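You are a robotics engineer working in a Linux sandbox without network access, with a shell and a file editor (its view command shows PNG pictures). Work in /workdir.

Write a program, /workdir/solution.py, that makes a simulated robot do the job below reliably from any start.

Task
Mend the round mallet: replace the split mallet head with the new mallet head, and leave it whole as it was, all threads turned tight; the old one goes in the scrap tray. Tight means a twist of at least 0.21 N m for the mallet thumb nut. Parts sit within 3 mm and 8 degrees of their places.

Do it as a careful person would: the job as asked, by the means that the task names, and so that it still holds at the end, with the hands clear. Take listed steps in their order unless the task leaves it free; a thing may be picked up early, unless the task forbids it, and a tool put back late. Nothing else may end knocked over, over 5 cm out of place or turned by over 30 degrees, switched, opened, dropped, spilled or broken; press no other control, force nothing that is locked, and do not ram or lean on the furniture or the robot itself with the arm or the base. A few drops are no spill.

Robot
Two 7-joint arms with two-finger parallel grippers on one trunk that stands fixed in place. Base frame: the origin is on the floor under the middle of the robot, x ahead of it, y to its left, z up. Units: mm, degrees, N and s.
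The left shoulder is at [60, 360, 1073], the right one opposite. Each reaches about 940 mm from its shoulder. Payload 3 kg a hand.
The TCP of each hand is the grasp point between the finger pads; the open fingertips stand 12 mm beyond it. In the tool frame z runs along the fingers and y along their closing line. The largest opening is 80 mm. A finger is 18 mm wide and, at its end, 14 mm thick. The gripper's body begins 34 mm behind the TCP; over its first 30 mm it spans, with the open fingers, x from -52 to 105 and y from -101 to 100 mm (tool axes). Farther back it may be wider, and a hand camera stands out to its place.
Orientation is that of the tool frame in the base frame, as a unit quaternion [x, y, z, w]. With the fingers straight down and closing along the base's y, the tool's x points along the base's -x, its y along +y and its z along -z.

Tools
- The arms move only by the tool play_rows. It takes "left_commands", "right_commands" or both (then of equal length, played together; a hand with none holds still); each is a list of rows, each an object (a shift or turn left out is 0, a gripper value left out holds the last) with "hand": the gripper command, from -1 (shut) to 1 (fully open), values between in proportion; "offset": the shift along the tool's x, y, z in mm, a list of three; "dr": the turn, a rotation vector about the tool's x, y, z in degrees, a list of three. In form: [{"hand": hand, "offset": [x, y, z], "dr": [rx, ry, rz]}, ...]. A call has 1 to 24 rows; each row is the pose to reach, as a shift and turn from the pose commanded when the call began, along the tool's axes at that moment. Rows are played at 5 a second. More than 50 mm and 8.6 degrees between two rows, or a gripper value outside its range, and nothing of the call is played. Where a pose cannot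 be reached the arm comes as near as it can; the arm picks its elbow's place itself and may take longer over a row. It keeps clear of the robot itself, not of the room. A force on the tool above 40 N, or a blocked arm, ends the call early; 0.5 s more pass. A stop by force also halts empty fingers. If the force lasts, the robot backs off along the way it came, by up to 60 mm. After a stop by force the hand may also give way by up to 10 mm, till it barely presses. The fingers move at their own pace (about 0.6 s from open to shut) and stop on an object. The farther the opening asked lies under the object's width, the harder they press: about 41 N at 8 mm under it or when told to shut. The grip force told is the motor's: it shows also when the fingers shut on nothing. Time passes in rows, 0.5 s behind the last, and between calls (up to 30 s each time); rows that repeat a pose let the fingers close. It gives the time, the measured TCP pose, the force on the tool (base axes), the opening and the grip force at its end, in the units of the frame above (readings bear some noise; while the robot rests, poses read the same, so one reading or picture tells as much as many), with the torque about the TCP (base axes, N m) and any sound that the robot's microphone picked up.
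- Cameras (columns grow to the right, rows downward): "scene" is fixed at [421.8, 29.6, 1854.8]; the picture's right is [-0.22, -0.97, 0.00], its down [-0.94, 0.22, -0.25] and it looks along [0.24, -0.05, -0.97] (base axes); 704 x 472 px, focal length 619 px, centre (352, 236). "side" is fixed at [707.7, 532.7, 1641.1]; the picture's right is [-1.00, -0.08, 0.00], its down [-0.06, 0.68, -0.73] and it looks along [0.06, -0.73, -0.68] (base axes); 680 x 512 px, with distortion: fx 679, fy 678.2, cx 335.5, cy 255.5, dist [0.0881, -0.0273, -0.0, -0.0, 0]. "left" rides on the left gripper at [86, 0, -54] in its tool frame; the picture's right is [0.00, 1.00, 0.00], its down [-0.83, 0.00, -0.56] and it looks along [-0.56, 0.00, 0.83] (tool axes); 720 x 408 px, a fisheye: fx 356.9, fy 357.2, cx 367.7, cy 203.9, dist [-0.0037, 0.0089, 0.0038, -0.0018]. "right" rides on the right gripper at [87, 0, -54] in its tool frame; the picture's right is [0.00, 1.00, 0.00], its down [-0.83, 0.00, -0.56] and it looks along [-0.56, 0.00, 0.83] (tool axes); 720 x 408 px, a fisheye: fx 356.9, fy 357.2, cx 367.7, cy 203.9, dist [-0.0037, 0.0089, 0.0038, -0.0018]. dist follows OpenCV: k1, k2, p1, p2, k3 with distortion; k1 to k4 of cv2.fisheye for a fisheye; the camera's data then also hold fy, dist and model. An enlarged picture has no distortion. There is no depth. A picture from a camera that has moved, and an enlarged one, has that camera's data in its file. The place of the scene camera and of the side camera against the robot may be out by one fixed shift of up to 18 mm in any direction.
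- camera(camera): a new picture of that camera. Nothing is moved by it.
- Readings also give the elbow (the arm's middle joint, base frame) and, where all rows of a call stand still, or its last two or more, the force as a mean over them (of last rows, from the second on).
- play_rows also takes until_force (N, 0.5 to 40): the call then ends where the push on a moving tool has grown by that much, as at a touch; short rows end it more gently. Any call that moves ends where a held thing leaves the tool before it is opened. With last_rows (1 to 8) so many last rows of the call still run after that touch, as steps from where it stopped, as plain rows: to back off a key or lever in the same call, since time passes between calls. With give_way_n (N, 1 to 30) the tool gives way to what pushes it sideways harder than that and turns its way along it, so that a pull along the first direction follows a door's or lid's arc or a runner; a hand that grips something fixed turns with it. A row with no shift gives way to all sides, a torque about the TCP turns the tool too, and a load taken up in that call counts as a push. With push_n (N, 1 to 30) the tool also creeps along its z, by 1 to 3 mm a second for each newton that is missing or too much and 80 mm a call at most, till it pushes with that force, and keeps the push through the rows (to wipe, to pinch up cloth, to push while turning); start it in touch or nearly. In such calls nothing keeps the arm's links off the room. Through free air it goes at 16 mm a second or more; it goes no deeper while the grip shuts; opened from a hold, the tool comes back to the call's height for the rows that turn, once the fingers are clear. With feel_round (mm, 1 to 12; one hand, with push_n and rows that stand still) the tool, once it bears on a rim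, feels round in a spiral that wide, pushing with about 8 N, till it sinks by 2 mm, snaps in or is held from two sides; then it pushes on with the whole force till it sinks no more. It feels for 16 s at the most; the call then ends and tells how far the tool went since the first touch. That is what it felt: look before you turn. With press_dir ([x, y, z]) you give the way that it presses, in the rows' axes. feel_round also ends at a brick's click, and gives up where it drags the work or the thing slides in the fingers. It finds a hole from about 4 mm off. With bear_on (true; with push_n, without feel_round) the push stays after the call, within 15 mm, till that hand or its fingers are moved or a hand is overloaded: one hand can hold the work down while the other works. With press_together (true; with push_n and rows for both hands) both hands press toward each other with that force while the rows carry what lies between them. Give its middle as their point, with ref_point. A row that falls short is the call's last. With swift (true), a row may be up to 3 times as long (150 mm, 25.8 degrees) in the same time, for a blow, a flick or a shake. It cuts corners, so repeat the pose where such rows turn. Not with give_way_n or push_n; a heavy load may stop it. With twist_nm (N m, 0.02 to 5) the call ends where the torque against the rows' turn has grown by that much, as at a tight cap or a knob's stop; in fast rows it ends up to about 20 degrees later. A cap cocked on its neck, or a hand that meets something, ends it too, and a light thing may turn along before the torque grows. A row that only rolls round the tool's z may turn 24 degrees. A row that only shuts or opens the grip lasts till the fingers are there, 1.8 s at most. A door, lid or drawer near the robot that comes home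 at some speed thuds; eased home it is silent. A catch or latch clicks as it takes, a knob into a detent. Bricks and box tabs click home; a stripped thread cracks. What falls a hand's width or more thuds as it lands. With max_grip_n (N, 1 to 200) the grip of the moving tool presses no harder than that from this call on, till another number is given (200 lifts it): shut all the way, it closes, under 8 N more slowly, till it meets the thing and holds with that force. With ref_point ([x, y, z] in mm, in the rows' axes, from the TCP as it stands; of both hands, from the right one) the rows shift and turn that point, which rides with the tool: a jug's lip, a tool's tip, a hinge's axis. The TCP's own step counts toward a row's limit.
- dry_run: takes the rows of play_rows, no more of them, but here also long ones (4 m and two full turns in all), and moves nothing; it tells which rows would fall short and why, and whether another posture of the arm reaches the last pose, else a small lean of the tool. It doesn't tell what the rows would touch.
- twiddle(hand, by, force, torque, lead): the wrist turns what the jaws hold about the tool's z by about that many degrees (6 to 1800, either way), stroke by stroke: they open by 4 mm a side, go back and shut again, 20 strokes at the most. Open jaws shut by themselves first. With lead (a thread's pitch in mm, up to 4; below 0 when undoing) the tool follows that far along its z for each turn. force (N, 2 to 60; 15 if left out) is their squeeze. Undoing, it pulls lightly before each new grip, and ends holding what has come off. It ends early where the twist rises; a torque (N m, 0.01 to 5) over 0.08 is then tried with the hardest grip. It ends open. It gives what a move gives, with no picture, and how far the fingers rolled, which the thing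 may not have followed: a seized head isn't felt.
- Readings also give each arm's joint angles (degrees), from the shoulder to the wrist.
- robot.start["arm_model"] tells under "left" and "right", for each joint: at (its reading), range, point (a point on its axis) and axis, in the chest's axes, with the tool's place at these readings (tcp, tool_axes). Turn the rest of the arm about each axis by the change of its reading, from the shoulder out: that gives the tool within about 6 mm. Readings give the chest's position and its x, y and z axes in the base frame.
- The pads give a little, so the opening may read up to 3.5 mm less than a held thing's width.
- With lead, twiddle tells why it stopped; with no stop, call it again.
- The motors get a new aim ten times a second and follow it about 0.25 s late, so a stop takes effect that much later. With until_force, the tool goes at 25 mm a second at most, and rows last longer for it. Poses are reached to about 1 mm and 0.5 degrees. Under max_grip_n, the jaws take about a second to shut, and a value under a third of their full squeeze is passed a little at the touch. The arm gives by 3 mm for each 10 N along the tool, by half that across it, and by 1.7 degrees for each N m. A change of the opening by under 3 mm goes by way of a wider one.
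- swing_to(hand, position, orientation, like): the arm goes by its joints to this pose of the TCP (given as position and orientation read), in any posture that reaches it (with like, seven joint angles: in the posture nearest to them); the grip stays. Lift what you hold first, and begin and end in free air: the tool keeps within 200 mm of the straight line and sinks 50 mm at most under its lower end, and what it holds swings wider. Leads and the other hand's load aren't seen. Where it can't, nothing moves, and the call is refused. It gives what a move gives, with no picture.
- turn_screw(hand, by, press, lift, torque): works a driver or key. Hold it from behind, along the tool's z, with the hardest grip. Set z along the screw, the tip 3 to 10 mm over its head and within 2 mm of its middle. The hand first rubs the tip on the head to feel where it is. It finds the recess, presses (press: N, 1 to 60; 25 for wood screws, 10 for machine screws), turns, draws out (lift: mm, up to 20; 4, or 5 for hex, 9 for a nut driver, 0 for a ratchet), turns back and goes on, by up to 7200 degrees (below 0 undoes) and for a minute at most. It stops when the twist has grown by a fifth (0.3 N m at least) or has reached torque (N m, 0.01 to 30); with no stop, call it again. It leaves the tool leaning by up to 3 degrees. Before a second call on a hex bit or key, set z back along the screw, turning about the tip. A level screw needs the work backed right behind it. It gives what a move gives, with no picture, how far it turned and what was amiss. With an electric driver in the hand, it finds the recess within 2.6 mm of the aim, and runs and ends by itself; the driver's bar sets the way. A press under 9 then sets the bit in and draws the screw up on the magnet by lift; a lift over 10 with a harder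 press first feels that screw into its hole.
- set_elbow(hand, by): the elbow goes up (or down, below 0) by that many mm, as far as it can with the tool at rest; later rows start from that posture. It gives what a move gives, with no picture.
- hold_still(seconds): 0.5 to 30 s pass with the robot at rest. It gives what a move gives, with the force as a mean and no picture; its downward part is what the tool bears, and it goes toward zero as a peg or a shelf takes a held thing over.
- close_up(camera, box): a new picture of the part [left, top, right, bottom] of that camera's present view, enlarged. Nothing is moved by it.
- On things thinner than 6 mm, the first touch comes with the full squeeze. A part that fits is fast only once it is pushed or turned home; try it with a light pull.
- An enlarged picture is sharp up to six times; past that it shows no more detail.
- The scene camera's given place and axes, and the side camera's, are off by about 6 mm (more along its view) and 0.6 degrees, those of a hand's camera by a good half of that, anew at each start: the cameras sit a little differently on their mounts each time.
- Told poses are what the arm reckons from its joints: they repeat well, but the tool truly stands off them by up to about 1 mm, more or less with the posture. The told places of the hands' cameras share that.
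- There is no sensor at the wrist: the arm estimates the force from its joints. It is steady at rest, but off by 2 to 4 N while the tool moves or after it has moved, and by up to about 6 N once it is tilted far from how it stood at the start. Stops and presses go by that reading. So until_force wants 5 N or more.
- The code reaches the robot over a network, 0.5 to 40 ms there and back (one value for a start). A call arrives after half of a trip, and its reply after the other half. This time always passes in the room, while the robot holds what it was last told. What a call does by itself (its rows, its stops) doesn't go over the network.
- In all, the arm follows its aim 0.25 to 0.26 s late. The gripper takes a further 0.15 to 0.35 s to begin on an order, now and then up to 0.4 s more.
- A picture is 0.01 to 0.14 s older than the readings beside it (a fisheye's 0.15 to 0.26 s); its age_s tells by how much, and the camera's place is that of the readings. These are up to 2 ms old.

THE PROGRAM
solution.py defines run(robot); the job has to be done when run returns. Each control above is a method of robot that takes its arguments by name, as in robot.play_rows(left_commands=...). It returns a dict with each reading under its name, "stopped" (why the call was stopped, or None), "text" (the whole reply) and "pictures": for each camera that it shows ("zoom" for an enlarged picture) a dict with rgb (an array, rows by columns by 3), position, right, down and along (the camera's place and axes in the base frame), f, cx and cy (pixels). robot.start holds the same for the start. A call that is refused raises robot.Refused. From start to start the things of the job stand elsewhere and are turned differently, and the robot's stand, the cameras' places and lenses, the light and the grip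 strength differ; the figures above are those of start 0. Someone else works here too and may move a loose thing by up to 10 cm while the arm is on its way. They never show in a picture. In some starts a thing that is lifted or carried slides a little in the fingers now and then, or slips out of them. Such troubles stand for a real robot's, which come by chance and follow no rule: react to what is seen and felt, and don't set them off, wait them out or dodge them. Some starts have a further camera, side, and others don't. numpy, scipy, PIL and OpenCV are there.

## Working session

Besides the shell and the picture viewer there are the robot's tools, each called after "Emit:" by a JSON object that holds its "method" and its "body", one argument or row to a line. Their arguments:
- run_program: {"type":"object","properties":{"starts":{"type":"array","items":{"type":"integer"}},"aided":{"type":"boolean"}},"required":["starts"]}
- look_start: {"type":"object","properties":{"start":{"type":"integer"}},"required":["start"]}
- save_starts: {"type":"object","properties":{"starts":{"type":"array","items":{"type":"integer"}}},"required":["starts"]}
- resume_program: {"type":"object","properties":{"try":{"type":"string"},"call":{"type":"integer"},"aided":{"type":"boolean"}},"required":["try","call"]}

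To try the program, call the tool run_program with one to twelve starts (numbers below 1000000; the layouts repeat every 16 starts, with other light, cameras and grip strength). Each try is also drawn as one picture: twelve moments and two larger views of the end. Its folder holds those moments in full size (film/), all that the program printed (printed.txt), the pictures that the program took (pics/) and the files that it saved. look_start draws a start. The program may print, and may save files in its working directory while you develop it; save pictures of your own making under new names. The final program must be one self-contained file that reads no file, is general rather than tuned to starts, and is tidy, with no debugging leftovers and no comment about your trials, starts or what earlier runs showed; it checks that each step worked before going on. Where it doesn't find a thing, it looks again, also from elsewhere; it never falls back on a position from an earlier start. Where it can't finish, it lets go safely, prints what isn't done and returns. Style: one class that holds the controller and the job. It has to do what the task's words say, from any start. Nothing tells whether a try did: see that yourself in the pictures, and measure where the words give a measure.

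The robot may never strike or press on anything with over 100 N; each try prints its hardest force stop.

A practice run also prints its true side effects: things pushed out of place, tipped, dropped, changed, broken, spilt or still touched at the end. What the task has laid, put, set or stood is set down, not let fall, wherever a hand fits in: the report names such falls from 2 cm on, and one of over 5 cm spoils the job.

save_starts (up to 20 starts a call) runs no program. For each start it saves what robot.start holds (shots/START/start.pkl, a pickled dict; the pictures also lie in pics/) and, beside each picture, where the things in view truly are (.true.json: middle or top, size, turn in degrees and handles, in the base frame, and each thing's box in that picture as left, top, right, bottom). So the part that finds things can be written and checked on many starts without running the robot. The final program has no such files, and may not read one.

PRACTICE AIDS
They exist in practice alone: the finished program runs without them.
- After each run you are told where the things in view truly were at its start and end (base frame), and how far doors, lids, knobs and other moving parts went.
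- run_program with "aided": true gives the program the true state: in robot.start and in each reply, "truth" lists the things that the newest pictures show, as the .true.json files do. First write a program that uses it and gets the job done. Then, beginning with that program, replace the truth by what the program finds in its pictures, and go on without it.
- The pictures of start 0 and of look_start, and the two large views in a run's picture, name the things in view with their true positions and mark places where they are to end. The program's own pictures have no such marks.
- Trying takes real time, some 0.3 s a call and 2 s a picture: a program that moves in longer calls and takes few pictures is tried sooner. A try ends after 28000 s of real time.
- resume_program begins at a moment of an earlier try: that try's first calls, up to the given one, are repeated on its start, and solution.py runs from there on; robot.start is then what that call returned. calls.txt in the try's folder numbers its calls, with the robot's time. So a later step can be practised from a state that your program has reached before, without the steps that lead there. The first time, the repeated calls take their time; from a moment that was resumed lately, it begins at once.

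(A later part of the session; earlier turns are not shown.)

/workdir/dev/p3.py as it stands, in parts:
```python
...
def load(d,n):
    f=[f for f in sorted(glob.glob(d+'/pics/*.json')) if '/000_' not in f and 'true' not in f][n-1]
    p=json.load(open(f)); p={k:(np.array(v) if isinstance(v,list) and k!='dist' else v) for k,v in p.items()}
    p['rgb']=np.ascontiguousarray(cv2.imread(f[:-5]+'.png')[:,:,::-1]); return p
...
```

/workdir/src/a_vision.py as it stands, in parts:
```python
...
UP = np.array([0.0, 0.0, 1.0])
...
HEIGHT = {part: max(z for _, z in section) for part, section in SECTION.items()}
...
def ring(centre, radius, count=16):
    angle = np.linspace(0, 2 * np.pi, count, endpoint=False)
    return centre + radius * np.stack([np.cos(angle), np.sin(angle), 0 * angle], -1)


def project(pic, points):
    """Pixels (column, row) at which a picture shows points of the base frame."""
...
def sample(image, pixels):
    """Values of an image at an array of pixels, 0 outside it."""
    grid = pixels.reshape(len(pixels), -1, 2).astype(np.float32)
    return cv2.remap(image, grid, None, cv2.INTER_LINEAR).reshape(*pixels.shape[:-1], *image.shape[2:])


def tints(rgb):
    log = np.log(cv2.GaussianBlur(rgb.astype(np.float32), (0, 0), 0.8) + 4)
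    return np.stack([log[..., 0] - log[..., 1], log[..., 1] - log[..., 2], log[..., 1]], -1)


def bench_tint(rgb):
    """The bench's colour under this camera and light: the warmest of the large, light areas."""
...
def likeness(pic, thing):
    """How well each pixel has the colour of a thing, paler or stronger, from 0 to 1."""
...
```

```bash
cd /workdir; for s in 2 12 15; do grep "pic#.*zoom" runs/019_start$s/trace.txt | tail -2 | head -1| cut -c1-260; done; echo; awk '/hand_over/{f=1} f' runs/019_start10/trace.txt | grep -v "fit#.*e0.[0-3]" | cut -c1-250 | head -150
```

```text
 814.6    pic#114 call 435 right zoom [(newhea,[614,-130],966),(brahoo,[615,-130],1024),(crowas,[615,-129],1038),(malnut,[615,-130],1057),(splhea,[834,-254],854),(malhan,[615,-130],858)]
 806.0    pic#112 call 431 right zoom [(newhea,[565,-30],966),(brahoo,[565,-29],1024),(crowas,[565,-29],1038),(malnut,[565,-30],1057),(splhea,[756,-51],854),(malhan,[565,-30],858)]
 845.5    pic#109 call 445 right zoom [(newhea,[565,-30],966),(brahoo,[565,-30],1024),(crowas,[565,-30],1038),(malnut,[565,-30],1057),(splhea,[753,-18],854),(malhan,[565,-30],858)]

 147.4   > hand_over
 157.0    pic#15 call 68 left zoom [(newhea,[639,42],850),(brahoo,[565,20],1024),(crowas,[565,20],1038),(malnut,[615,-6],1195,90),(splhea,[565,20],966),(malhan,[565,20],858)]
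 157.0    > take_over right [-1.  0.  0.]
 161.9     > feel_to [ 615.1  -13.2 1215.5] yaw-0/lean89.9
 164.2       play r 9 {'until_force': 7} [ 614.9  -12.8 1216.1] F [ 0.1 -0.1  3.7] Tz -0.01 w 48.2 g 0.1 q [ -7   8  25 112  96  73 -30] 
 165.8      play r 1  [ 615.   -13.3 1215.5] F [0.  0.1 3.8] Tz -0.04 w 28.8 g 34.5 q [ -7   8  25 112  96  73 -30] 
 167.0      play l 1  [ 614.2    0.  1216. ] F [1.5 1.  0.5] Tz -0.2 w 47.9 g 0.1 q [  -8    9   28  111   96   71 -121] 
 179.3   > carry bench
 181.5    > look_round
 181.5     pic#16 call 79 right wide 
 181.5    < look_round False
 181.5   < carry [ 700.  -110.   849.7] cpu1.0
 185.4    play r 12  [ 699.9 -109.5  906.6] F [ 1.2  0.6 -0.7] Tz -0.16 w 0.0 g 24.4 q [  3  36  22  94 -16  53  -6] ['heard: thud', 'stopped in row 12 (right hand): the held thing left the tool; the commanded pose is now the measured one']
 185.4   > recover nut
 186.5     play r 1  [ 699.6 -109.5  907.4] F [ 1.2  0.8 -0.5] Tz -0.1 w 47.9 g 0.1 q [  3  36  22  94 -16  53  -6] 
 189.4    > survey nut
 193.1     pic#17 call 84 scene wide 
 193.1     > look_at scene nut [ 695.  -110.   849.7]
 193.1      pic#18 call 85 scene zoom [(newhea,[639,42],850),(brahoo,[565,20],1024),(crowas,[565,20],1038),(malnut,[699,-110],850,180),(splhea,[565,20],966)]
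 193.1      fit#18 1 [ 695.4 -111.4  849.5] d [ 0.4 -1.4 -0.2] tilt [-3.9  0.9] e0.69
 193.1      fit#18 1 [ 695.7 -111.2  863.6] d [ 0.7 -1.2 -0.1] tilt [-1.2 -0.4] e0.77
 193.1      fit#18 1 [ 688.1 -112.9  865.8] d [ 0.1 -2.9  1.1] tilt [56.8 -6.4] e0.43
 193.1      fit#18 1 [ 688.6 -115.   868.1] d [-0.3 -1.5  3.4] tilt [47.1 29.3] e0.43
 193.1      fit#18 1 [ 693.3 -113.4  865.1] d [1.8 2.6 0.4] tilt [28.7 49.5] e0.42
 193.1      fit#18 1 [ 691.8 -119.7  864.7] d [-3.2 -2.7 -0. ] tilt [ 4.  57.1] e0.40
 193.1      fit#18 1 [ 694.1 -110.5  865.8] d [-4.4  5.6  1.1] tilt [-24.6  51.4] e0.40
 193.1      fit#18 1 [ 700.3 -115.   858.5] d [-0.7 -1.5 -6.3] tilt [-46.6  25.1] e0.53
 193.1      fit#18 1 [ 701.9 -111.9  859.7] d [-0.1 -1.9 -5. ] tilt [-53.4   5. ] e0.52
 193.1      fit#18 1 [ 703.1 -104.5  862.1] d [ 2.   2.  -2.6] tilt [-47. -31.] e0.48
 193.1      fit#18 1 [ 700.6 -101.6  861.4] d [ 2.1  2.3 -3.3] tilt [-32.  -45.7] e0.47
 193.1      fit#18 1 [ 693.2 -102.3  864.3] d [-1.8  0.7 -0.4] tilt [ -2.9 -57.2] e0.40
 193.1      fit#18 1 [ 688.8 -105.4  862.4] d [-2.7 -1.5 -2.3] tilt [ 29.7 -48.1] e0.41
 193.1      fit#18 1 [ 688.6 -108.8  866.4] d [-0.3 -2.3  1.6] tilt [ 47.3 -31.5] e0.43
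 193.1     < look_at (0.77,([ 695.5 -111.3  863.7],[-0. -0. -1.]))
 193.1   > pick nut bench
 193.1    > plan nut [ 695.5 -111.3  863.7] [-0. -0. -1.] bench
 193.1    < plan (right,yaw36/lean0.0)
 199.6    > look_round
 199.6     pic#19 call 88 right wide 
 199.6    < look_round False
 203.5    > look_at right nut [ 695.5 -111.3  849.7]
 203.5     pic#20 call 90 right zoom [(newhea,[639,42],850),(brahoo,[565,20],1024),(crowas,[565,20],1038),(malnut,[699,-110],850,180),(splhea,[565,20],966),(malhan,[565,20],858)]
 203.5     fit#20 1 [ 699.5 -111.2  846.3] d [ 4.   0.1 -3.4] tilt [1.1 1.1] e0.45
 203.5     fit#20 1 [ 699.5 -111.1  863.6] d [ 4.   0.2 -0.1] tilt [-0.3 -0.4] e0.61
 203.5    < look_at (0.61,([ 699.4 -111.2  863.7],[-0. -0. -1.]))
 205.4    > feel_to [ 699.4 -111.2  863.6] yaw36/lean0.3
 207.7      play r 9 {'until_force': 7} [ 700.2 -111.2  863.9] F [ 1.2 -0.1 -0.3] Tz -0.07 w 47.9 g 0.0 q [  4  40  20  94 -17  48  -5] 
 209.3     play r 1  [ 700.2 -111.2  863.9] F [ 1.  -0.1 -0.5] Tz -0.04 w 28.8 g 35.3 q [  4  40  20  94 -17  48  -5] 
 209.3   > hand_over
 218.1    pic#21 call 97 right zoom [(newhea,[639,42],850),(brahoo,[565,20],1024),(crowas,[565,20],1038),(malnut,[615,7],1195,90),(splhea,[565,20],966),(malhan,[565,20],858)]
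 218.1    fit#21 1 [ 616.4   -1.1 1215.5] d [ 1.1 -0.8 -0.1] tilt [-0.1 57.3] e0.66
 218.1    > take_over left [-1.  0.  0.]
 223.1     > feel_to [ 616.4   12.8 1215.4] yaw0/lean90.4
 225.4       play l 9 {'until_force': 7} [ 616.6   13.3 1215.1] F [1.3 0.4 2.4] Tz -0.11 w 47.9 g 0.0 q [  0   8  17 112  97  74 -31] 
 227.0      play l 1  [ 616.6   13.4 1215.5] F [0.5 1.  4.2] Tz -0.04 w 29.0 g 35.2 q [  0   8  17 111  97  74 -31] 
 228.1      play r 1  [ 615.6   -0.3 1215.9] F [ 1.4 -0.8  3.2] Tz 0.03 w 47.9 g 0.1 q [ -24   11   45  110   94   68 -121] 
 233.6       set_elbow [-11  16  45  82 -10  87  33]
 241.6   > set_down bench
 241.6    > carry bench
 245.0      play l 12  [ 574.7  165.1 1110.4] F [1.  1.  0.4] Tz -0.15 w 0.0 g 25.5 q [  7  -1  13 114   0  68 -60] ['heard: thud', 'stopped in row 12 (left hand): the held thing left the tool; the commanded pose is now the measured one']
 245.0     !! carry RuntimeError('stopped in row 12 (left hand): the held thing left the tool; the commanded pose is now the measured one')
 245.0    !! set_down RuntimeError('stopped in row 12 (left hand): the held thing left the tool; the commanded pose is now the measured one')
 245.0   > recover nut
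 246.4     play l 1  [ 574.7  165.2 1110.4] F [ 1.6  1.2 -0.5] Tz -0.13 w 48.4 g 0.1 q [  7  -1  13 114   0  68 -60] 
 246.4    > survey nut
 249.3     pic#22 call 111 scene wide 
 249.3     > look_at scene nut [590.  165.  849.7]
 249.3      pic#23 call 112 scene zoom [(newhea,[639,42],850),(brahoo,[565,20],1024),(crowas,[565,20],1038),(malnut,[594,166],850,180),(splhea,[565,20],966)]
 249.3      fit#23 1 [591.5 164.6 849.8] d [ 1.5 -0.4  0.1] tilt [-2.9 -2. ] e0.68
 249.3      fit#23 1 [591.8 164.9 863.6] d [ 1.8 -0.1 -0.1] tilt [-0.8 -1.1] e0.75
 249.3      fit#23 1 [582.6 163.7 861.5] d [-0.4 -1.3 -3.2] tilt [55.8 -3.7] e0.43
 249.3      fit#23 1 [585.7 160.8 866.5] d [ 1.8 -0.7  1.7] tilt [52.1 22.9] e0.42
 249.3      fit#23 1 [587.3 157.7 861.4] d [ 0.8 -1.2 -3.3] tilt [25. 50.] e0.42
 249.3      fit#23 1 [590.1 156.4 862.1] d [ 0.1 -1.6 -2.7] tilt [ 0.1 56.6] e0.44
 249.3      fit#23 1 [593.5 155.8 864.2] d [ 0.  -3.1 -0.5] tilt [-28.2  49.9] e0.44
 249.3      fit#23 1 [596.5 156.9 866.3] d [ 0.4 -4.6  1.5] tilt [-44.3  36.1] e0.42
 249.3      fit#23 1 [595.5 163.1 868. ] d [-1.5 -1.9  3.2] tilt [-55.6  -1.9] e0.48
 249.3      fit#23 1 [595.4 165.3 868.2] d [-0.6 -3.2  3.5] tilt [-51.9 -17.9] e0.48
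 249.3      fit#23 1 [595.7 173.9 862.8] d [ 2.2  2.8 -1.9] tilt [-28.7 -48.7] e0.46
 249.3      fit#23 1 [590.6 175.5 862. ] d [ 0.6  3.5 -2.7] tilt [ -2.4 -56.1] e0.49
 249.3      fit#23 1 [582.3 165.9 862.5] d [-1.7 -2.6 -2.2] tilt [ 52.8 -20.3] e0.42
 249.3     < look_at (0.75,([591.6 164.8 863.7],[-0. -0. -1.]))
 249.3   > pick nut bench
 249.3    > plan nut [591.6 164.8 863.7] [-0. -0. -1.] bench
 249.3    < plan (left,yaw-95/lean0.0)
 254.2    > look_round
 254.2     pic#24 call 114 left wide 
 254.2    < look_round False
 257.9    > look_at left nut [591.6 164.8 849.7]
 257.9     pic#25 call 116 left zoom [(newhea,[639,42],850),(brahoo,[565,20],1024),(crowas,[565,20],1038),(malnut,[594,166],850,180),(splhea,[565,20],966),(malhan,[565,20],858)]
 257.9     fit#25 1 [592.9 165.7 846.9] d [ 1.3  0.9 -2.8] tilt [-0.2 -1.1] e0.45
 257.9     fit#25 1 [592.9 165.6 864. ] d [1.3 0.8 0.3] tilt [0.1 0.2] e0.61
 257.9    < look_at (0.61,([592.9 165.4 863.7],[-0. -0. -1.]))
 259.9    > feel_to [592.9 165.4 863.6] yaw-95/lean0.3
 262.2      play l 9 {'until_force': 7} [593.  165.7 863.5] F [ 0.7  1.8 -0.4] Tz -0.07 w 48.4 g 0.2 q [ 12  21   8 124  -5  35 -72] 
 263.8     play l 1  [593.  165.1 863.4] F [-0.5  1.3  0.1] Tz -0.05 w 29.2 g 35.2 q [ 12  22   8 124  -5  35 -71] 
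 263.8   > hand_over
 272.6    pic#26 call 123 left zoom [(newhea,[639,42],850),(brahoo,[565,20],1024),(crowas,[565,20],1038),(malnut,[616,-6],1195,90),(splhea,[565,20],966),(malhan,[565,20],858)]
 272.6    fit#26 1 [ 615.    -0.1 1216.4] d [-0.5 -0.3  0.2] tilt [  0.4 -57.3] e0.67
 272.6    > take_over right [-1.  0.  0.]
 277.5     > feel_to [ 615.1  -14.  1216.4] yaw0/lean90.0
 279.9       play r 9 {'until_force': 7} [ 615.   -14.1 1217.2] F [ 1.1 -0.6  3.4] Tz 0.23 w 47.9 g 0.1 q [  0   8  17 111  96  74 -30] 
 281.7      play r 1  [ 615.   -14.2 1216.6] F [ 1.2 -0.6  3.2] Tz 0.26 w 29.2 g 35.0 q [  0   8  17 111  96  74 -30] 
 283.3      play l 1  [ 615.5   -0.6 1217.6] F [1.8 0.2 0.8] Tz -0.2 w 48.1 g 0.1 q [   2    8   17  111   97   72 -120] 
 296.1   > set_down bench
 296.1    > carry bench
 298.5     > look_round
 298.5      pic#27 call 134 right wide 
 298.5     < look_round False
 298.5    < carry [ 700.  -110.   849.7]
 302.2    pic#28 call 136 right zoom [(newhea,[639,42],850),(brahoo,[565,20],1024),(crowas,[565,20],1038),(malnut,[700,-108],895),(splhea,[565,20],966),(malhan,[565,20],858)]
 302.2    fit#28 1 [ 700.5 -108.8  895.1] d [1.  0.1 0.4] tilt [0.3 0.4] e0.63
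 303.2    > feel_to [ 698.7 -110.1  855.4] yaw36/lean0.5
 307.1      play r 19 {'until_force': 7} [ 699.4 -109.7  863.9] F [ 0.5  0.5 -0.3] Tz -0.15 w 29.2 g 35.2 q [ 11  39  12  94 -10  48 -10] 
 307.1    < feel_to 8.51
 308.2     play r 1  [ 699.4 -109.7  863.9] F [ 0.5  0.4 -0.3] Tz -0.17 w 48.1 g 0.1 q [ 11  39  12  94 -10  48 -10] 
 309.5    > look_at right nut [ 700.  -110.   849.7]
 309.5     pic#29 call 141 right zoom [(newhea,[639,42],850),(brahoo,[565,20],1024),(crowas,[565,20],1038),(malnut,[700,-109],850),(splhea,[565,20],966),(malhan,[565,20],858)]
 309.5     fit#29 1 [ 701.4 -109.1  849.1] d [ 1.4  0.9 -0.6] e0.62
 309.5    < look_at (0.62,([ 700.9 -109.4  849.7],[0. 0. 1.]))
 309.5  STATE 141
 309.5  > transfer washer bench
 309.5   > pick washer bench
 309.5    > plan washer [ 564.9   20.2 1037.7] [0. 0. 1.] bench
 309.5    < plan (left,yaw-64/lean0.0)
 320.1    > see_top washer
 320.1     pic#30 call 145 left zoom [(newhea,[639,42],850),(brahoo,[565,20],1024),(crowas,[565,20],1038),(malnut,[700,-109],850),(splhea,[565,20],966),(malhan,[565,20],858)]
 320.1     fit#30 1 [ 564.4   18.5 1036.7] d [-0.5 -1.7 -1. ] e0.61
 320.1     fit#30 4 [564.2  19.3 965.7] d [-0.7 -1.   0. ] e0.58
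 320.1    < see_top True
 320.1       raised 0.14 collar [564.2  19.3 965.7]
 321.3    > feel_to [ 564.2   19.3 1051.7] yaw-64/lean0.0
 323.6      play l 9 {'until_force': 7} [ 564.    19.5 1051.1] F [0.8 0.8 2.9] Tz -0.09 w 60.1 g 0.1 q [ 12  12  24 107  -6  62 -26] 
 325.3     play l 1  [ 564.1   19.6 1051.2] F [1.7 2.2 0.1] Tz -0.14 w 41.4 g 35.0 q [ 12  12  24 107  -6  62 -26] 
 325.3    > lift_off washer
 326.6     pic#31 call 150 left zoom [(newhea,[639,42],850),(brahoo,[565,20],1024),(crowas,[564,20],1044),(malnut,[700,-109],850),(splhea,[565,20],966),(malhan,[565,20],858)]
 326.6     fit#31 3 [564.2  19.4 966.1] d [0.  0.1 0.4] e0.49
 326.6     fit#31 3 [564.2  19.4 966.2] d [-0.   0.2 -4.5] e0.49
 326.6    < lift_off True
 326.6   > hand_over
 332.9    pic#32 call 154 left zoom [(newhea,[639,42],850),(brahoo,[565,20],1024),(crowas,[614,-6],1189,90),(malnut,[700,-109],850),(splhea,[565,20],966),(malhan,[565,20],858)]
 332.9    > take_over right [-1.  0.  0.]
 337.8     > feel_to [ 614.   -14.2 1216.8] yaw0/lean90.1
 340.1       play r 9 {'until_force': 7} [ 614.3  -14.9 1216.3] F [0.6 0.  2.6] Tz 0.02 w 60.1 g 0.1 q [ 16   7   0 112  98  76 -30] 
 341.9      play r 1  [ 614.3  -14.9 1216. ] F [0.4 0.  2.6] Tz 0.01 w 41.4 g 35.1 q [ 16   7   0 112  98  76 -30] 
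 343.0      play l 1  [ 614.3    0.8 1216.1] F [1.6 1.7 1.7] Tz -0.07 w 60.5 g 0.0 q [  -9    9   28  111   95   71 -120] 
 354.9   > carry bench
 358.5    > look_round
 358.5     pic#33 call 165 right wide 
 358.5    < look_round False
```

```bash
cd /workdir && awk '/DROPPED washer/{f=1} f' runs/019_start10/trace.txt | cut -c1-250 | head -50; echo ======; awk '/DROPPED washer/{f=1} f' runs/019_start15/trace.txt | grep -v "fit#.*e0.[0-2]" | cut -c1-250 | head -60
```

```text
 367.6   DROPPED washer [ 600.  -110.   849.7]
 367.6   > recover washer
 368.4     play r 1  [ 600.6 -109.8  864.1] F [0.9 0.7 0.7] Tz -0.14 w 60.5 g 0.0 q [ 22  25   3 117  -2  38 -74] 
 371.7    > survey washer
 375.4     pic#34 call 172 scene wide 
 375.4     > look_at scene washer [955.  540.  849.7]
 375.4      pic#35 call 173 scene zoom [(newhea,[639,42],850),(brahoo,[565,20],1024),(crowas,[600,-109],850,180),(malnut,[700,-109],850),(splhea,[565,20],966)]
 375.4      fit#35 1 [951.8 539.3 850.1] d [-3.2 -0.7  0.4] tilt [12.2  3.9] e0.25
 375.4      fit#35 1 [949.1 537.2 860.6] d [-5.9 -2.8 -1.1] tilt [2.1 7.1] e0.22
 375.4      fit#35 1 [945.  531.  869.2] d [-4.  -9.  -1.7] tilt [57.3  1.7] e0.24
 375.4      fit#35 1 [943.1 532.3 870. ] d [-6.7 -4.7 -0.9] tilt [52.8 22. ] e0.28
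 375.4      fit#35 1 [949.9 533.7 869.7] d [-2.1 -1.1 -1.2] tilt [25.6 51.1] e0.22
 375.4      fit#35 1 [958.4 537.  873.2] d [3.4 3.  2.2] tilt [-2.4 56.8] e0.20
 375.4      fit#35 1 [955.5 547.7 873.1] d [-2.5 12.9  2.1] tilt [-20.6  53.4] e0.20
 375.4      fit#35 1 [947.  540.1 871.3] d [-13.2   3.1   0.4] tilt [-42.6  38. ] e0.21
 375.4      fit#35 1 [959.5 536.7 868.4] d [-1.5 -3.3 -2.5] tilt [-56.4  -5.6] e0.20
 375.4      fit#35 1 [959.5 540.6 871. ] d [-0.7 -2.4  0. ] tilt [-52.  -24.1] e0.20
 375.4      fit#35 1 [956.4 544.2 870. ] d [-1.6 -1.  -1. ] tilt [-36.1 -44.3] e0.21
 375.4      fit#35 1 [958.2 552.  872.4] d [3.2 6.  1.4] tilt [ -3.3 -57.2] e0.17
 375.4      fit#35 1 [951.  548.1 870.1] d [-1.   2.9 -0.8] tilt [ 21.9 -52.9] e0.16
 375.4      fit#35 1 [944.7 553.8 871.5] d [-5.1 10.8  0.5] tilt [ 42.6 -38.3] e0.25
 375.4     < look_at (0.28,None)
 375.4     > look_at scene washer [560.  -30.  849.7]
 375.4      pic#36 call 174 scene zoom [(newhea,[639,42],850),(brahoo,[565,20],1024),(crowas,[600,-109],850,180),(malnut,[700,-109],850),(splhea,[565,20],966)]
 375.4      fit#36 1 [569.6 -23.8 850.2] d [9.6 6.2 0.5] tilt [-11.4  -1.5] e0.27
 375.4      fit#36 1 [567.3 -24.6 862.1] d [7.3 5.4 0.4] tilt [11.7  2.9] e0.29
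 375.4      fit#36 1 [548.7 -23.  867.4] d [-5.3  7.  -3.5] tilt [55.  -3.7] e0.25
 375.4      fit#36 1 [546.8 -34.2 868.5] d [-8.  -1.2 -2.4] tilt [53.4 17.4] e0.30
 375.4      fit#36 1 [549.3 -35.6 870.5] d [-7.7 -0.4 -0.4] tilt [26.8 50.6] e0.29
 375.4      fit#36 1 [560.5 -29.6 870.5] d [ 0.5  6.4 -0.5] tilt [-0.2 57.2] e0.41
 375.4      fit#36 1 [561.3 -35.5 871.8] d [-1.7 -0.3  0.9] tilt [-25.8  50.8] e0.29
 375.4      fit#36 1 [568.1 -32.8 872.3] d [2.9 0.2 1.4] tilt [-39.6  41. ] e0.29
 375.4      fit#36 1 [558.8 -25.3 873. ] d [-7.2  4.7  2. ] tilt [-56.1  -1.4] e0.33
 375.4      fit#36 1 [559.8 -39.7 873.1] d [ -5.4 -12.7   2.1] tilt [-54.7 -12.3] e0.31
 375.4      fit#36 1 [568.2 -29.4 872.9] d [ 5.2 -4.6  1.9] tilt [-35.2 -44.7] e0.31
 375.4      fit#36 1 [564.4 -29.  871.2] d [ 4.4 -5.   0.2] tilt [ -0.2 -57.3] e0.36
 375.4      fit#36 1 [565.  -24.5 871.1] d [8.  0.3 0.1] tilt [ 21.1 -53.3] e0.30
 375.4      fit#36 1 [558.  -23.6 869.5] d [ 3.2  3.4 -1.4] tilt [ 46.5 -32.6] e0.27
 375.4     < look_at (0.41,([560.5 -29.7 870.9],[-0.  1.  0.]))
 375.4     > look_at scene washer [952.5 302.5 849.7]
 375.4      pic#37 call 175 scene zoom [(newhea,[639,42],850),(brahoo,[565,20],1024),(crowas,[600,-109],850,180),(malnut,[700,-109],850),(splhea,[565,20],966)]
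 375.4      fit#37 1 [946.3 304.2 850.1] d [-6.2  1.7  0.4] tilt [19.2 -0. ] e0.26
 375.4      fit#37 1 [948.5 303.7 861.3] d [-4.   1.2 -0.4] tilt [1.3 3.6] e0.21
 375.4      fit#37 1 [940.7 301.6 869.4] d [-5.8 -0.9 -1.6] tilt [57.1  2.1] e0.31
 375.4      fit#37 1 [941.  305.1 868.6] d [-6.3  5.6 -2.3] tilt [54.4 15.3] e0.27
 375.4      fit#37 1 [947.4 287.4 868. ] d [-2.1 -9.9 -2.9] tilt [29.8 48. ] e0.18
 375.4      fit#37 1 [966.6 286.9 871.1] d [14.1 -9.6  0.2] tilt [-19.6  53.8] e0.17
 375.4      fit#37 1 [963.8 294.6 872.5] d [ 8.3 -2.7  1.5] tilt [-40.8  39.9] e0.24
 375.4      fit#37 1 [955.4 300.1 870.8] d [-2.3  0.6 -0.1] tilt [-50.4  27.2] e0.21
 375.4      fit#37 1 [955.6 300.8 875.9] d [-2.9 -1.7  5. ] tilt [-52.3   1.8] e0.40
======
 318.6   DROPPED washer [800. 240. 849.]
 318.6   > recover washer
 319.4     play l 1  [799.8 240.3 863.3] F [ 1.8  2.4 -1.2] Tz 0.09 w 60.2 g 0.0 q [ 12  50  -3  73   3  57 -31] 
 322.7    > survey washer
 326.4     pic#29 call 153 scene wide 
 326.4     > look_at scene washer [805. 245. 849.]
 326.4      pic#30 call 154 scene zoom [(newhea,[586,76],850),(brahoo,[565,-30],1024),(crowas,[801,239],850,180),(malnut,[625,-160],850),(splhea,[565,-30],966)]
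 326.4      fit#30 1 [806.  244.2 848. ] d [ 1.  -0.8 -1. ] tilt [1.2 0.1] e0.40
 326.4      fit#30 1 [805.2 243.6 860.2] d [ 0.2 -1.4 -0.8] tilt [-1.2 -0.7] e0.61
 326.4      fit#30 1 [797.8 238.4 872.9] d [-1.2 -6.6  2.6] tilt [45.4 28.6] e0.42
 326.4      fit#30 1 [797.6 237.8 873.7] d [-2.2 -4.2  3.4] tilt [43.8 31.3] e0.44
 326.4      fit#30 1 [799.4 237.5 870.1] d [-2.6 -2.3 -0.1] tilt [32.3 47.1] e0.30
 326.4      fit#30 1 [804.9 241.7 867.1] d [-5.3 -6.3 -3.1] tilt [-45.5 -32.8] e0.31
 326.4     < look_at (0.61,([804.7 243.2 861. ],[-0. -0. -1.]))
 326.4     > look_at scene washer [967.5 262.5 849. ]
 326.4      pic#31 call 155 scene zoom [(newhea,[586,76],850),(brahoo,[565,-30],1024),(crowas,[801,239],850,180),(malnut,[625,-160],850),(splhea,[565,-30],966)]
 326.4     < look_at (0.27,None)
 326.4     > look_at scene washer [957.5 370.  849. ]
 326.4      pic#32 call 156 scene zoom [(newhea,[586,76],850),(brahoo,[565,-30],1024),(crowas,[801,239],850,180),(malnut,[625,-160],850),(splhea,[565,-30],966)]
 326.4      fit#32 1 [948.9 371.1 872.1] d [-2.6  1.1  1.8] tilt [56.4  3.2] e0.30
 326.4      fit#32 1 [959.7 364.1 867.8] d [-3.  -2.9 -2.4] tilt [-51.8  23.6] e0.34
 326.4      fit#32 1 [955.8 371.7 869.9] d [-7.7  1.7 -0.3] tilt [-57.3  -0.4] e0.31
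 326.4      fit#32 1 [952.9 371.8 870.8] d [-1.6 -3.4  0.6] tilt [ 32.  -47.4] e0.31
 326.4      fit#32 1 [950.2 372.  870.4] d [-2.1 -1.   0.1] tilt [ 51.7 -24.5] e0.31
 326.4     < look_at (0.34,None)
 326.4     > look_at scene washer [967.5 325.  849. ]
 326.4      pic#33 call 157 scene zoom [(newhea,[586,76],850),(brahoo,[565,-30],1024),(crowas,[801,239],850,180),(malnut,[625,-160],850),(splhea,[565,-30],966)]
 326.4     < look_at (0.25,None)
 326.4   > pick washer bench
 326.4    > plan washer [804.7 243.2 861. ] [-0. -0. -1.] bench
 326.4    < plan (left,yaw-39/lean0.0)
 326.4      set_elbow [ -3 -32 -16 122  -8  89 -16]
 336.1    > look_round
 336.1     pic#34 call 161 left wide 
 336.1    < look_round False
 339.8    > look_at left washer [804.7 243.2 849. ]
 339.8     pic#35 call 163 left zoom [(newhea,[586,76],850),(brahoo,[565,-30],1024),(crowas,[720,243],850,180),(malnut,[625,-160],850),(splhea,[565,-30],966),(malhan,[565,-30],858)]
 339.8    < look_at (0.09,None) cpu1.1
 339.8    !! pick RuntimeError('the washer is not where it was')
 339.8   > recover washer
 341.6     play l 1  [804.8 243.1 905.2] F [ 1.5  2.2 -1.6] Tz 0.08 w 60.2 g 0.0 q [ 11  48  -2  71   2  61 -31] 
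 344.4    > survey washer
 348.1     pic#36 call 167 scene wide 
 348.1     > look_at scene washer [710.  247.5 849. ]
 348.1      pic#37 call 168 scene zoom [(newhea,[586,76],850),(brahoo,[565,-30],1024),(crowas,[708,243],850,180),(malnut,[625,-160],850),(splhea,[565,-30],966)]
 348.1      fit#37 1 [711.4 247.8 848.4] d [ 1.4  0.3 -0.6] tilt [-3.1 -3.3] e0.37
 348.1      fit#37 1 [710.8 247.2 860.5] d [ 0.8 -0.3 -0.5] tilt [-0.9 -1.3] e0.61
 348.1      fit#37 1 [702.  238.  873.7] d [-2.  -9.5  3.5] tilt [47.3 27.8] e0.33
 348.1      fit#37 1 [704.8 242.  870.2] d [ 0.  -2.5 -0.1] tilt [45.3 34.8] e0.32
 348.1      fit#37 1 [705.6 241.3 871. ] d [-1.4 -1.   0.8] tilt [30.  48.2] e0.31
 348.1     < look_at (0.61,([710.5 246.9 861. ],[-0. -0. -1.]))
 348.1     > look_at scene washer [967.5 262.5 849. ]
 348.1      pic#38 call 169 scene zoom [(newhea,[586,76],850),(brahoo,[565,-30],1024),(crowas,[708,243],850,180),(malnut,[625,-160],850),(splhea,[565,-30],966)]
 348.1     < look_at (0.28,None)
 348.1     > look_at scene washer [957.5 370.  849. ]
 348.1      pic#39 call 170 scene zoom [(newhea,[586,76],850),(brahoo,[565,-30],1024),(crowas,[708,243],850,180),(malnut,[625,-160],850),(splhea,[565,-30],966)]
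 348.1      fit#39 1 [960.3 363.3 867.5] d [-2.4 -3.7 -2.8] tilt [-50.3  26.2] e0.32
 348.1      fit#39 1 [949.1 371.9 871. ] d [-3.2 -1.1  0.8] tilt [ 53.3 -20.5] e0.31
 348.1     < look_at (0.32,None)
 348.1     > look_at scene washer [967.5 325.  849. ]
```

```bash
cd /workdir && python - <<'EOF'
import cv2,numpy as np
a=cv2.imread('runs/019_start10/f034.jpg'); b=cv2.imread('runs/019_start10/f036.jpg')
a=cv2.resize(a,None,fx=1.6,fy=1.6); b=cv2.resize(b,(a.shape[0],a.shape[0]))
cv2.imwrite('dev/o.png',np.hstack([a,b]))
EOF
```

```text
(no output)
```

View /workdir/dev/o.png

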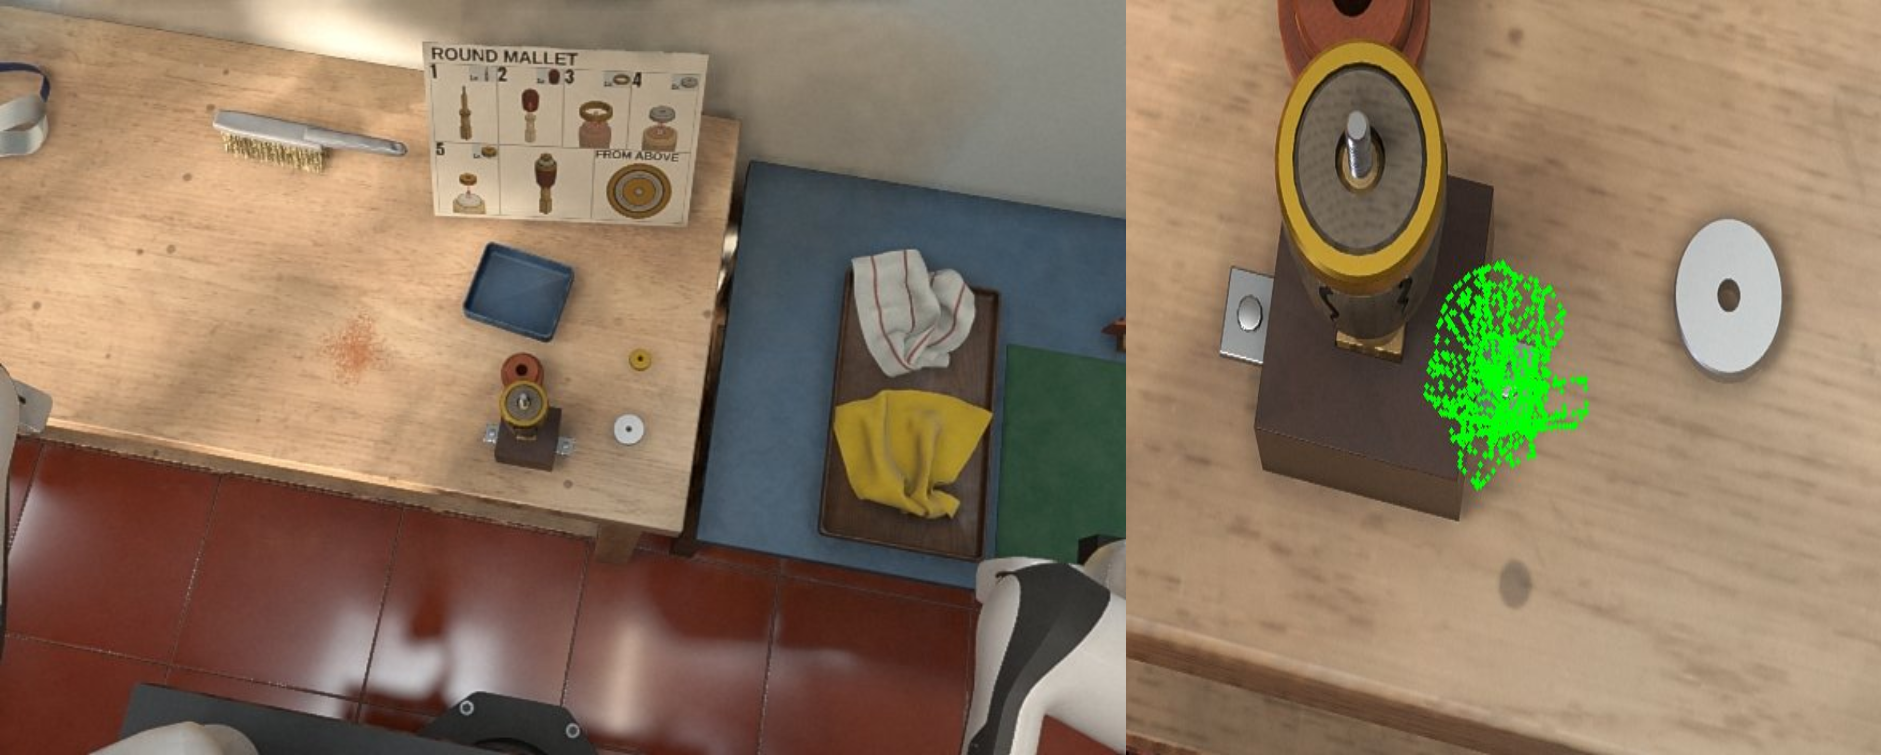

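```bash
cd /workdir && cat > dev/c2.py <<'EOF'
import sys,glob,json,re,pickle,os
exec(open('src/a_vision.py').read())
np.set_printoptions(precision=2,suppress=True,linewidth=200)
names={'newhea':'new head','brahoo':'hoop','crowas':'washer','malnut':'nut','splhea':'split head'}
def loadf(f):
    p=json.load(open(f)); p={k:(np.array(v) if isinstance(v,list) and k!='dist' else v) for k,v in p.items()}
    p['rgb']=np.ascontiguousarray(cv2.imread(f[:-5]+'.png')[:,:,::-1]); return p
def each(d):
    """wide pictures of a run with the true places of the parts (from the next or previous zoom's truth)"""
    tr=open(d+'/trace.txt').read().split('\n')
    end=[l for l in tr if ' END ' in l]
    if not end: return
    off={c:np.array([float(v) for v in re.search(c+r"': array\(\[(.*?)\]",end[0]).group(1).split(',')]) for c in ('left','right','scene')}
    files=[f for f in sorted(glob.glob(d+'/pics/*.json')) if '/000_' not in f and 'true' not in f]
    pics=[(l,re.search(r'pic#(\d+) call \d+ (\w+) (\w+)',l)) for l in tr if 'pic#' in l]
    for i,(l,m) in enumerate(pics):
        if m[3]!='wide' or int(m[1])<6: continue
        nxt=[l2 for l2,m2 in pics[i+1:i+2] if m2[3]=='zoom']
        if not nxt: continue
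        T={names[a]:(np.array([float(x),float(y),float(z)]),int(float(t or 0))) for a,x,y,z,t in re.findall(r'\((\w+),\[([-\d.]+),([-\d.]+)\],([\d.]+),?([\d.]*)\)',nxt[0]) if a in names and float(z)<856}
        p=loadf(files[int(m[1])-1]); cam=m[2]
        if cam=='scene': p['position']=p['position']+off[cam]
        else:
            R=np.array([p['right'],p['down'],p['along']]).T; L=np.array([[0,1,0],[-.83,0,-.56],[-.56,0,.83]]).T
            p['position']=p['position']+R@np.linalg.inv(L)@off[cam]
        p['tint']=bench_tint(p['rgb']); p['tints']=tints(p['rgb'])-p['tint']; p['tone']=np.log(p['rgb'].astype(np.float32)+20)
        yield int(m[1]),cam,p,T
if __name__=='__main__':
    out=[]
    for d in sorted(glob.glob('runs/01[14789]_*')):
        for n,cam,p,T in each(d):
            for part,(foot,tilt) in T.items():
                if 20<tilt<160: continue
                r={'washer':11,'nut':10,'hoop':25.5}.get(part,15)
                px=project(p,ring(foot+HEIGHT[part]*UP,r,16)[None])
                h,w=p['rgb'].shape[:2]
                if px.min()<8 or px[...,0].max()>w-8 or px[...,1].max()>h-8: continue
                if cam!='scene' and px[...,1].max()>290: continue
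                t=np.median(sample(p['tints'],px)[0],0); lk=sample(likeness(p,part),px).mean()
                out.append((d[5:],n,cam,part,tilt,t,p['tint'],lk))
    pickle.dump(out,open('dev/c2.pkl','wb'))
    for part in names.values():
        for cam in ('scene','hand'):
            o=[x for x in out if x[3]==part and (x[2]=='scene')==(cam=='scene')]
            if o:
                t=np.array([x[5] for x in o]); lk=np.array([x[7] for x in o])
                print(part,cam,len(o),'p5',np.percentile(t,5,axis=0),'med',np.median(t,0),'p95',np.percentile(t,95,axis=0),'lik',np.percentile(lk,[5,20,50]))
EOF
python dev/c2.py; python - <<'EOF'
import pickle,numpy as np
np.set_printoptions(precision=2,suppress=True,linewidth=200)
seen=set()
for x in pickle.load(open('/workdir/dev/c2.pkl','rb')):
    if x[3]=='washer' and (x[0],x[2],x[4]) not in seen:
        seen.add((x[0],x[2],x[4])); print(x[0],x[1],x[2],x[4],x[5],'bench',x[6],'%.2f'%x[7])
EOF
```

```text
new head scene 81 p5 [ 0.35  0.07 -0.86] med [ 0.4   0.13 -0.67] p95 [ 0.42  0.17 -0.61] lik [0.81 0.91 0.99]
new head hand 95 p5 [ 0.32  0.05 -1.05] med [ 0.41  0.16 -0.75] p95 [ 0.45  0.22 -0.53] lik [0.71 0.93 0.98]
hoop scene 14 p5 [-0.01  0.4  -0.79] med [ 0.12  0.5  -0.5 ] p95 [0.18 0.75 0.11] lik [0.46 0.53 0.8 ]
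hoop hand 43 p5 [ 0.   -0.03 -0.85] med [ 0.08  0.53 -0.32] p95 [ 0.14  0.87 -0.05] lik [0.01 0.32 0.74]
washer scene 30 p5 [-0.22 -0.25 -0.24] med [-0.17 -0.19  0.14] p95 [-0.15 -0.18  0.2 ] lik [0.35 0.72 0.92]
washer hand 70 p5 [-0.23 -0.27 -0.81] med [-0.15 -0.19 -0.01] p95 [0.04 0.11 0.32] lik [0.03 0.47 0.91]
nut scene 46 p5 [ 0.02  0.63 -0.55] med [ 0.07  0.71 -0.11] p95 [0.09 0.81 0.08] lik [0.81 0.91 0.99]
nut hand 92 p5 [-0.07  0.27 -0.69] med [ 0.09  0.78 -0.34] p95 [0.15 0.95 0.23] lik [0.23 0.67 0.89]
split head scene 12 p5 [-0.1  -0.11 -0.5 ] med [-0.09 -0.1  -0.39] p95 [-0.09 -0.09 -0.33] lik [0.51 0.59 0.6 ]
split head hand 45 p5 [-0.1  -0.11 -0.59] med [-0.08 -0.09 -0.41] p95 [-0.07 -0.08 -0.32] lik [0.42 0.55 0.63]
011_start17 28 left 0 [ 0.11  0.29 -0.7 ] bench [0.14 0.2  4.79] 0.00
011_start17 45 right 0 [-0.16 -0.2   0.32] bench [0.13 0.18 5.14] 0.79
011_start17 47 scene 0 [-0.17 -0.21  0.42] bench [0.18 0.22 5.08] 0.71
011_start18 38 right 0 [-0.3  -0.27  0.46] bench [0.3  0.32 5.1 ] 0.03
011_start21 27 left 0 [-0.16 -0.19  0.02] bench [0.19 0.2  5.13] 0.98
011_start21 32 right 0 [-0.02 -0.03 -1.07] bench [0.17 0.19 5.03] 0.07
011_start23 27 left 0 [-0.14 -0.18 -0.27] bench [0.2  0.27 5.19] 0.99
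011_start23 35 right 0 [-0.11 -0.19 -0.27] bench [0.23 0.28 4.92] 0.82
011_start23 50 scene 0 [-0.16 -0.21  0.06] bench [0.23 0.27 5.02] 0.93
011_start26 21 scene 0 [-0.15 -0.19 -0.09] bench [0.19 0.25 5.12] 0.99
011_start26 23 left 0 [-0.15 -0.2  -0.03] bench [0.21 0.26 5.11] 0.98
011_start28 43 right 0 [-0.16 -0.2   0.32] bench [0.16 0.2  5.16] 0.80
014_start0 41 left 0 [-0.15 -0.18  0.02] bench [0.19 0.2  5.27] 0.98
014_start1 27 left 0 [ 0.02  0.09 -0.34] bench [0.2  0.26 5.3 ] 0.24
014_start1 47 right 0 [-0.16 -0.2   0.27] bench [0.13 0.21 5.05] 0.84
014_start24 35 left 0 [-0.23 -0.27  0.11] bench [0.25 0.25 5.09] 0.24
014_start24 46 scene 0 [-0.2  -0.25 -0.24] bench [0.22 0.25 5.13] 0.73
014_start9 25 left 0 [-0.17 -0.21  0.2 ] bench [0.25 0.26 5.16] 0.90
017_start2 36 right 0 [-0.17 -0.21  0.12] bench [0.2  0.21 4.99] 0.93
019_start10 34 scene 180 [-0.22 -0.25  0.16] bench [0.21 0.26 5.09] 0.36
019_start12 32 scene 180 [-0.16 -0.19  0.19] bench [0.2  0.23 5.12] 0.92
019_start12 37 left 180 [-0.14 -0.19  0.08] bench [0.16 0.2  5.2 ] 0.94
019_start12 48 right 0 [-0.05 -0.06 -0.76] bench [0.14 0.17 5.25] 0.48
019_start12 54 scene 0 [-0.16 -0.19  0.18] bench [0.2  0.23 5.12] 0.92
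019_start12 103 left 0 [-0.14 -0.19  0.12] bench [0.16 0.2  5.17] 0.91
019_start15 29 scene 180 [-0.14 -0.17 -0.3 ] bench [0.14 0.17 5.2 ] 1.00
019_start15 41 left 180 [-0.16 -0.19  0.04] bench [0.27 0.25 5.06] 0.98
019_start15 51 scene 0 [-0.17 -0.18  0.14] bench [0.15 0.17 5.19] 0.94
019_start15 53 right 0 [-0.14 -0.16 -0.13] bench [0.16 0.19 5.17] 1.00
019_start15 56 left 0 [-0.14 -0.16 -0.21] bench [0.27 0.25 5.01] 1.00
019_start2 35 scene 180 [-0.17 -0.2   0.03] bench [0.18 0.19 5.23] 0.98
019_start2 40 left 180 [-0.16 -0.19  0.07] bench [0.23 0.24 5.13] 0.96
019_start2 50 scene 0 [-0.17 -0.2   0.18] bench [0.18 0.19 5.23] 0.92
019_start2 66 left 0 [-0.16 -0.2   0.2 ] bench [0.23 0.24 5.1 ] 0.90
019_start2 86 right 0 [-0.17 -0.21  0.15] bench [0.19 0.21 4.95] 0.92
```

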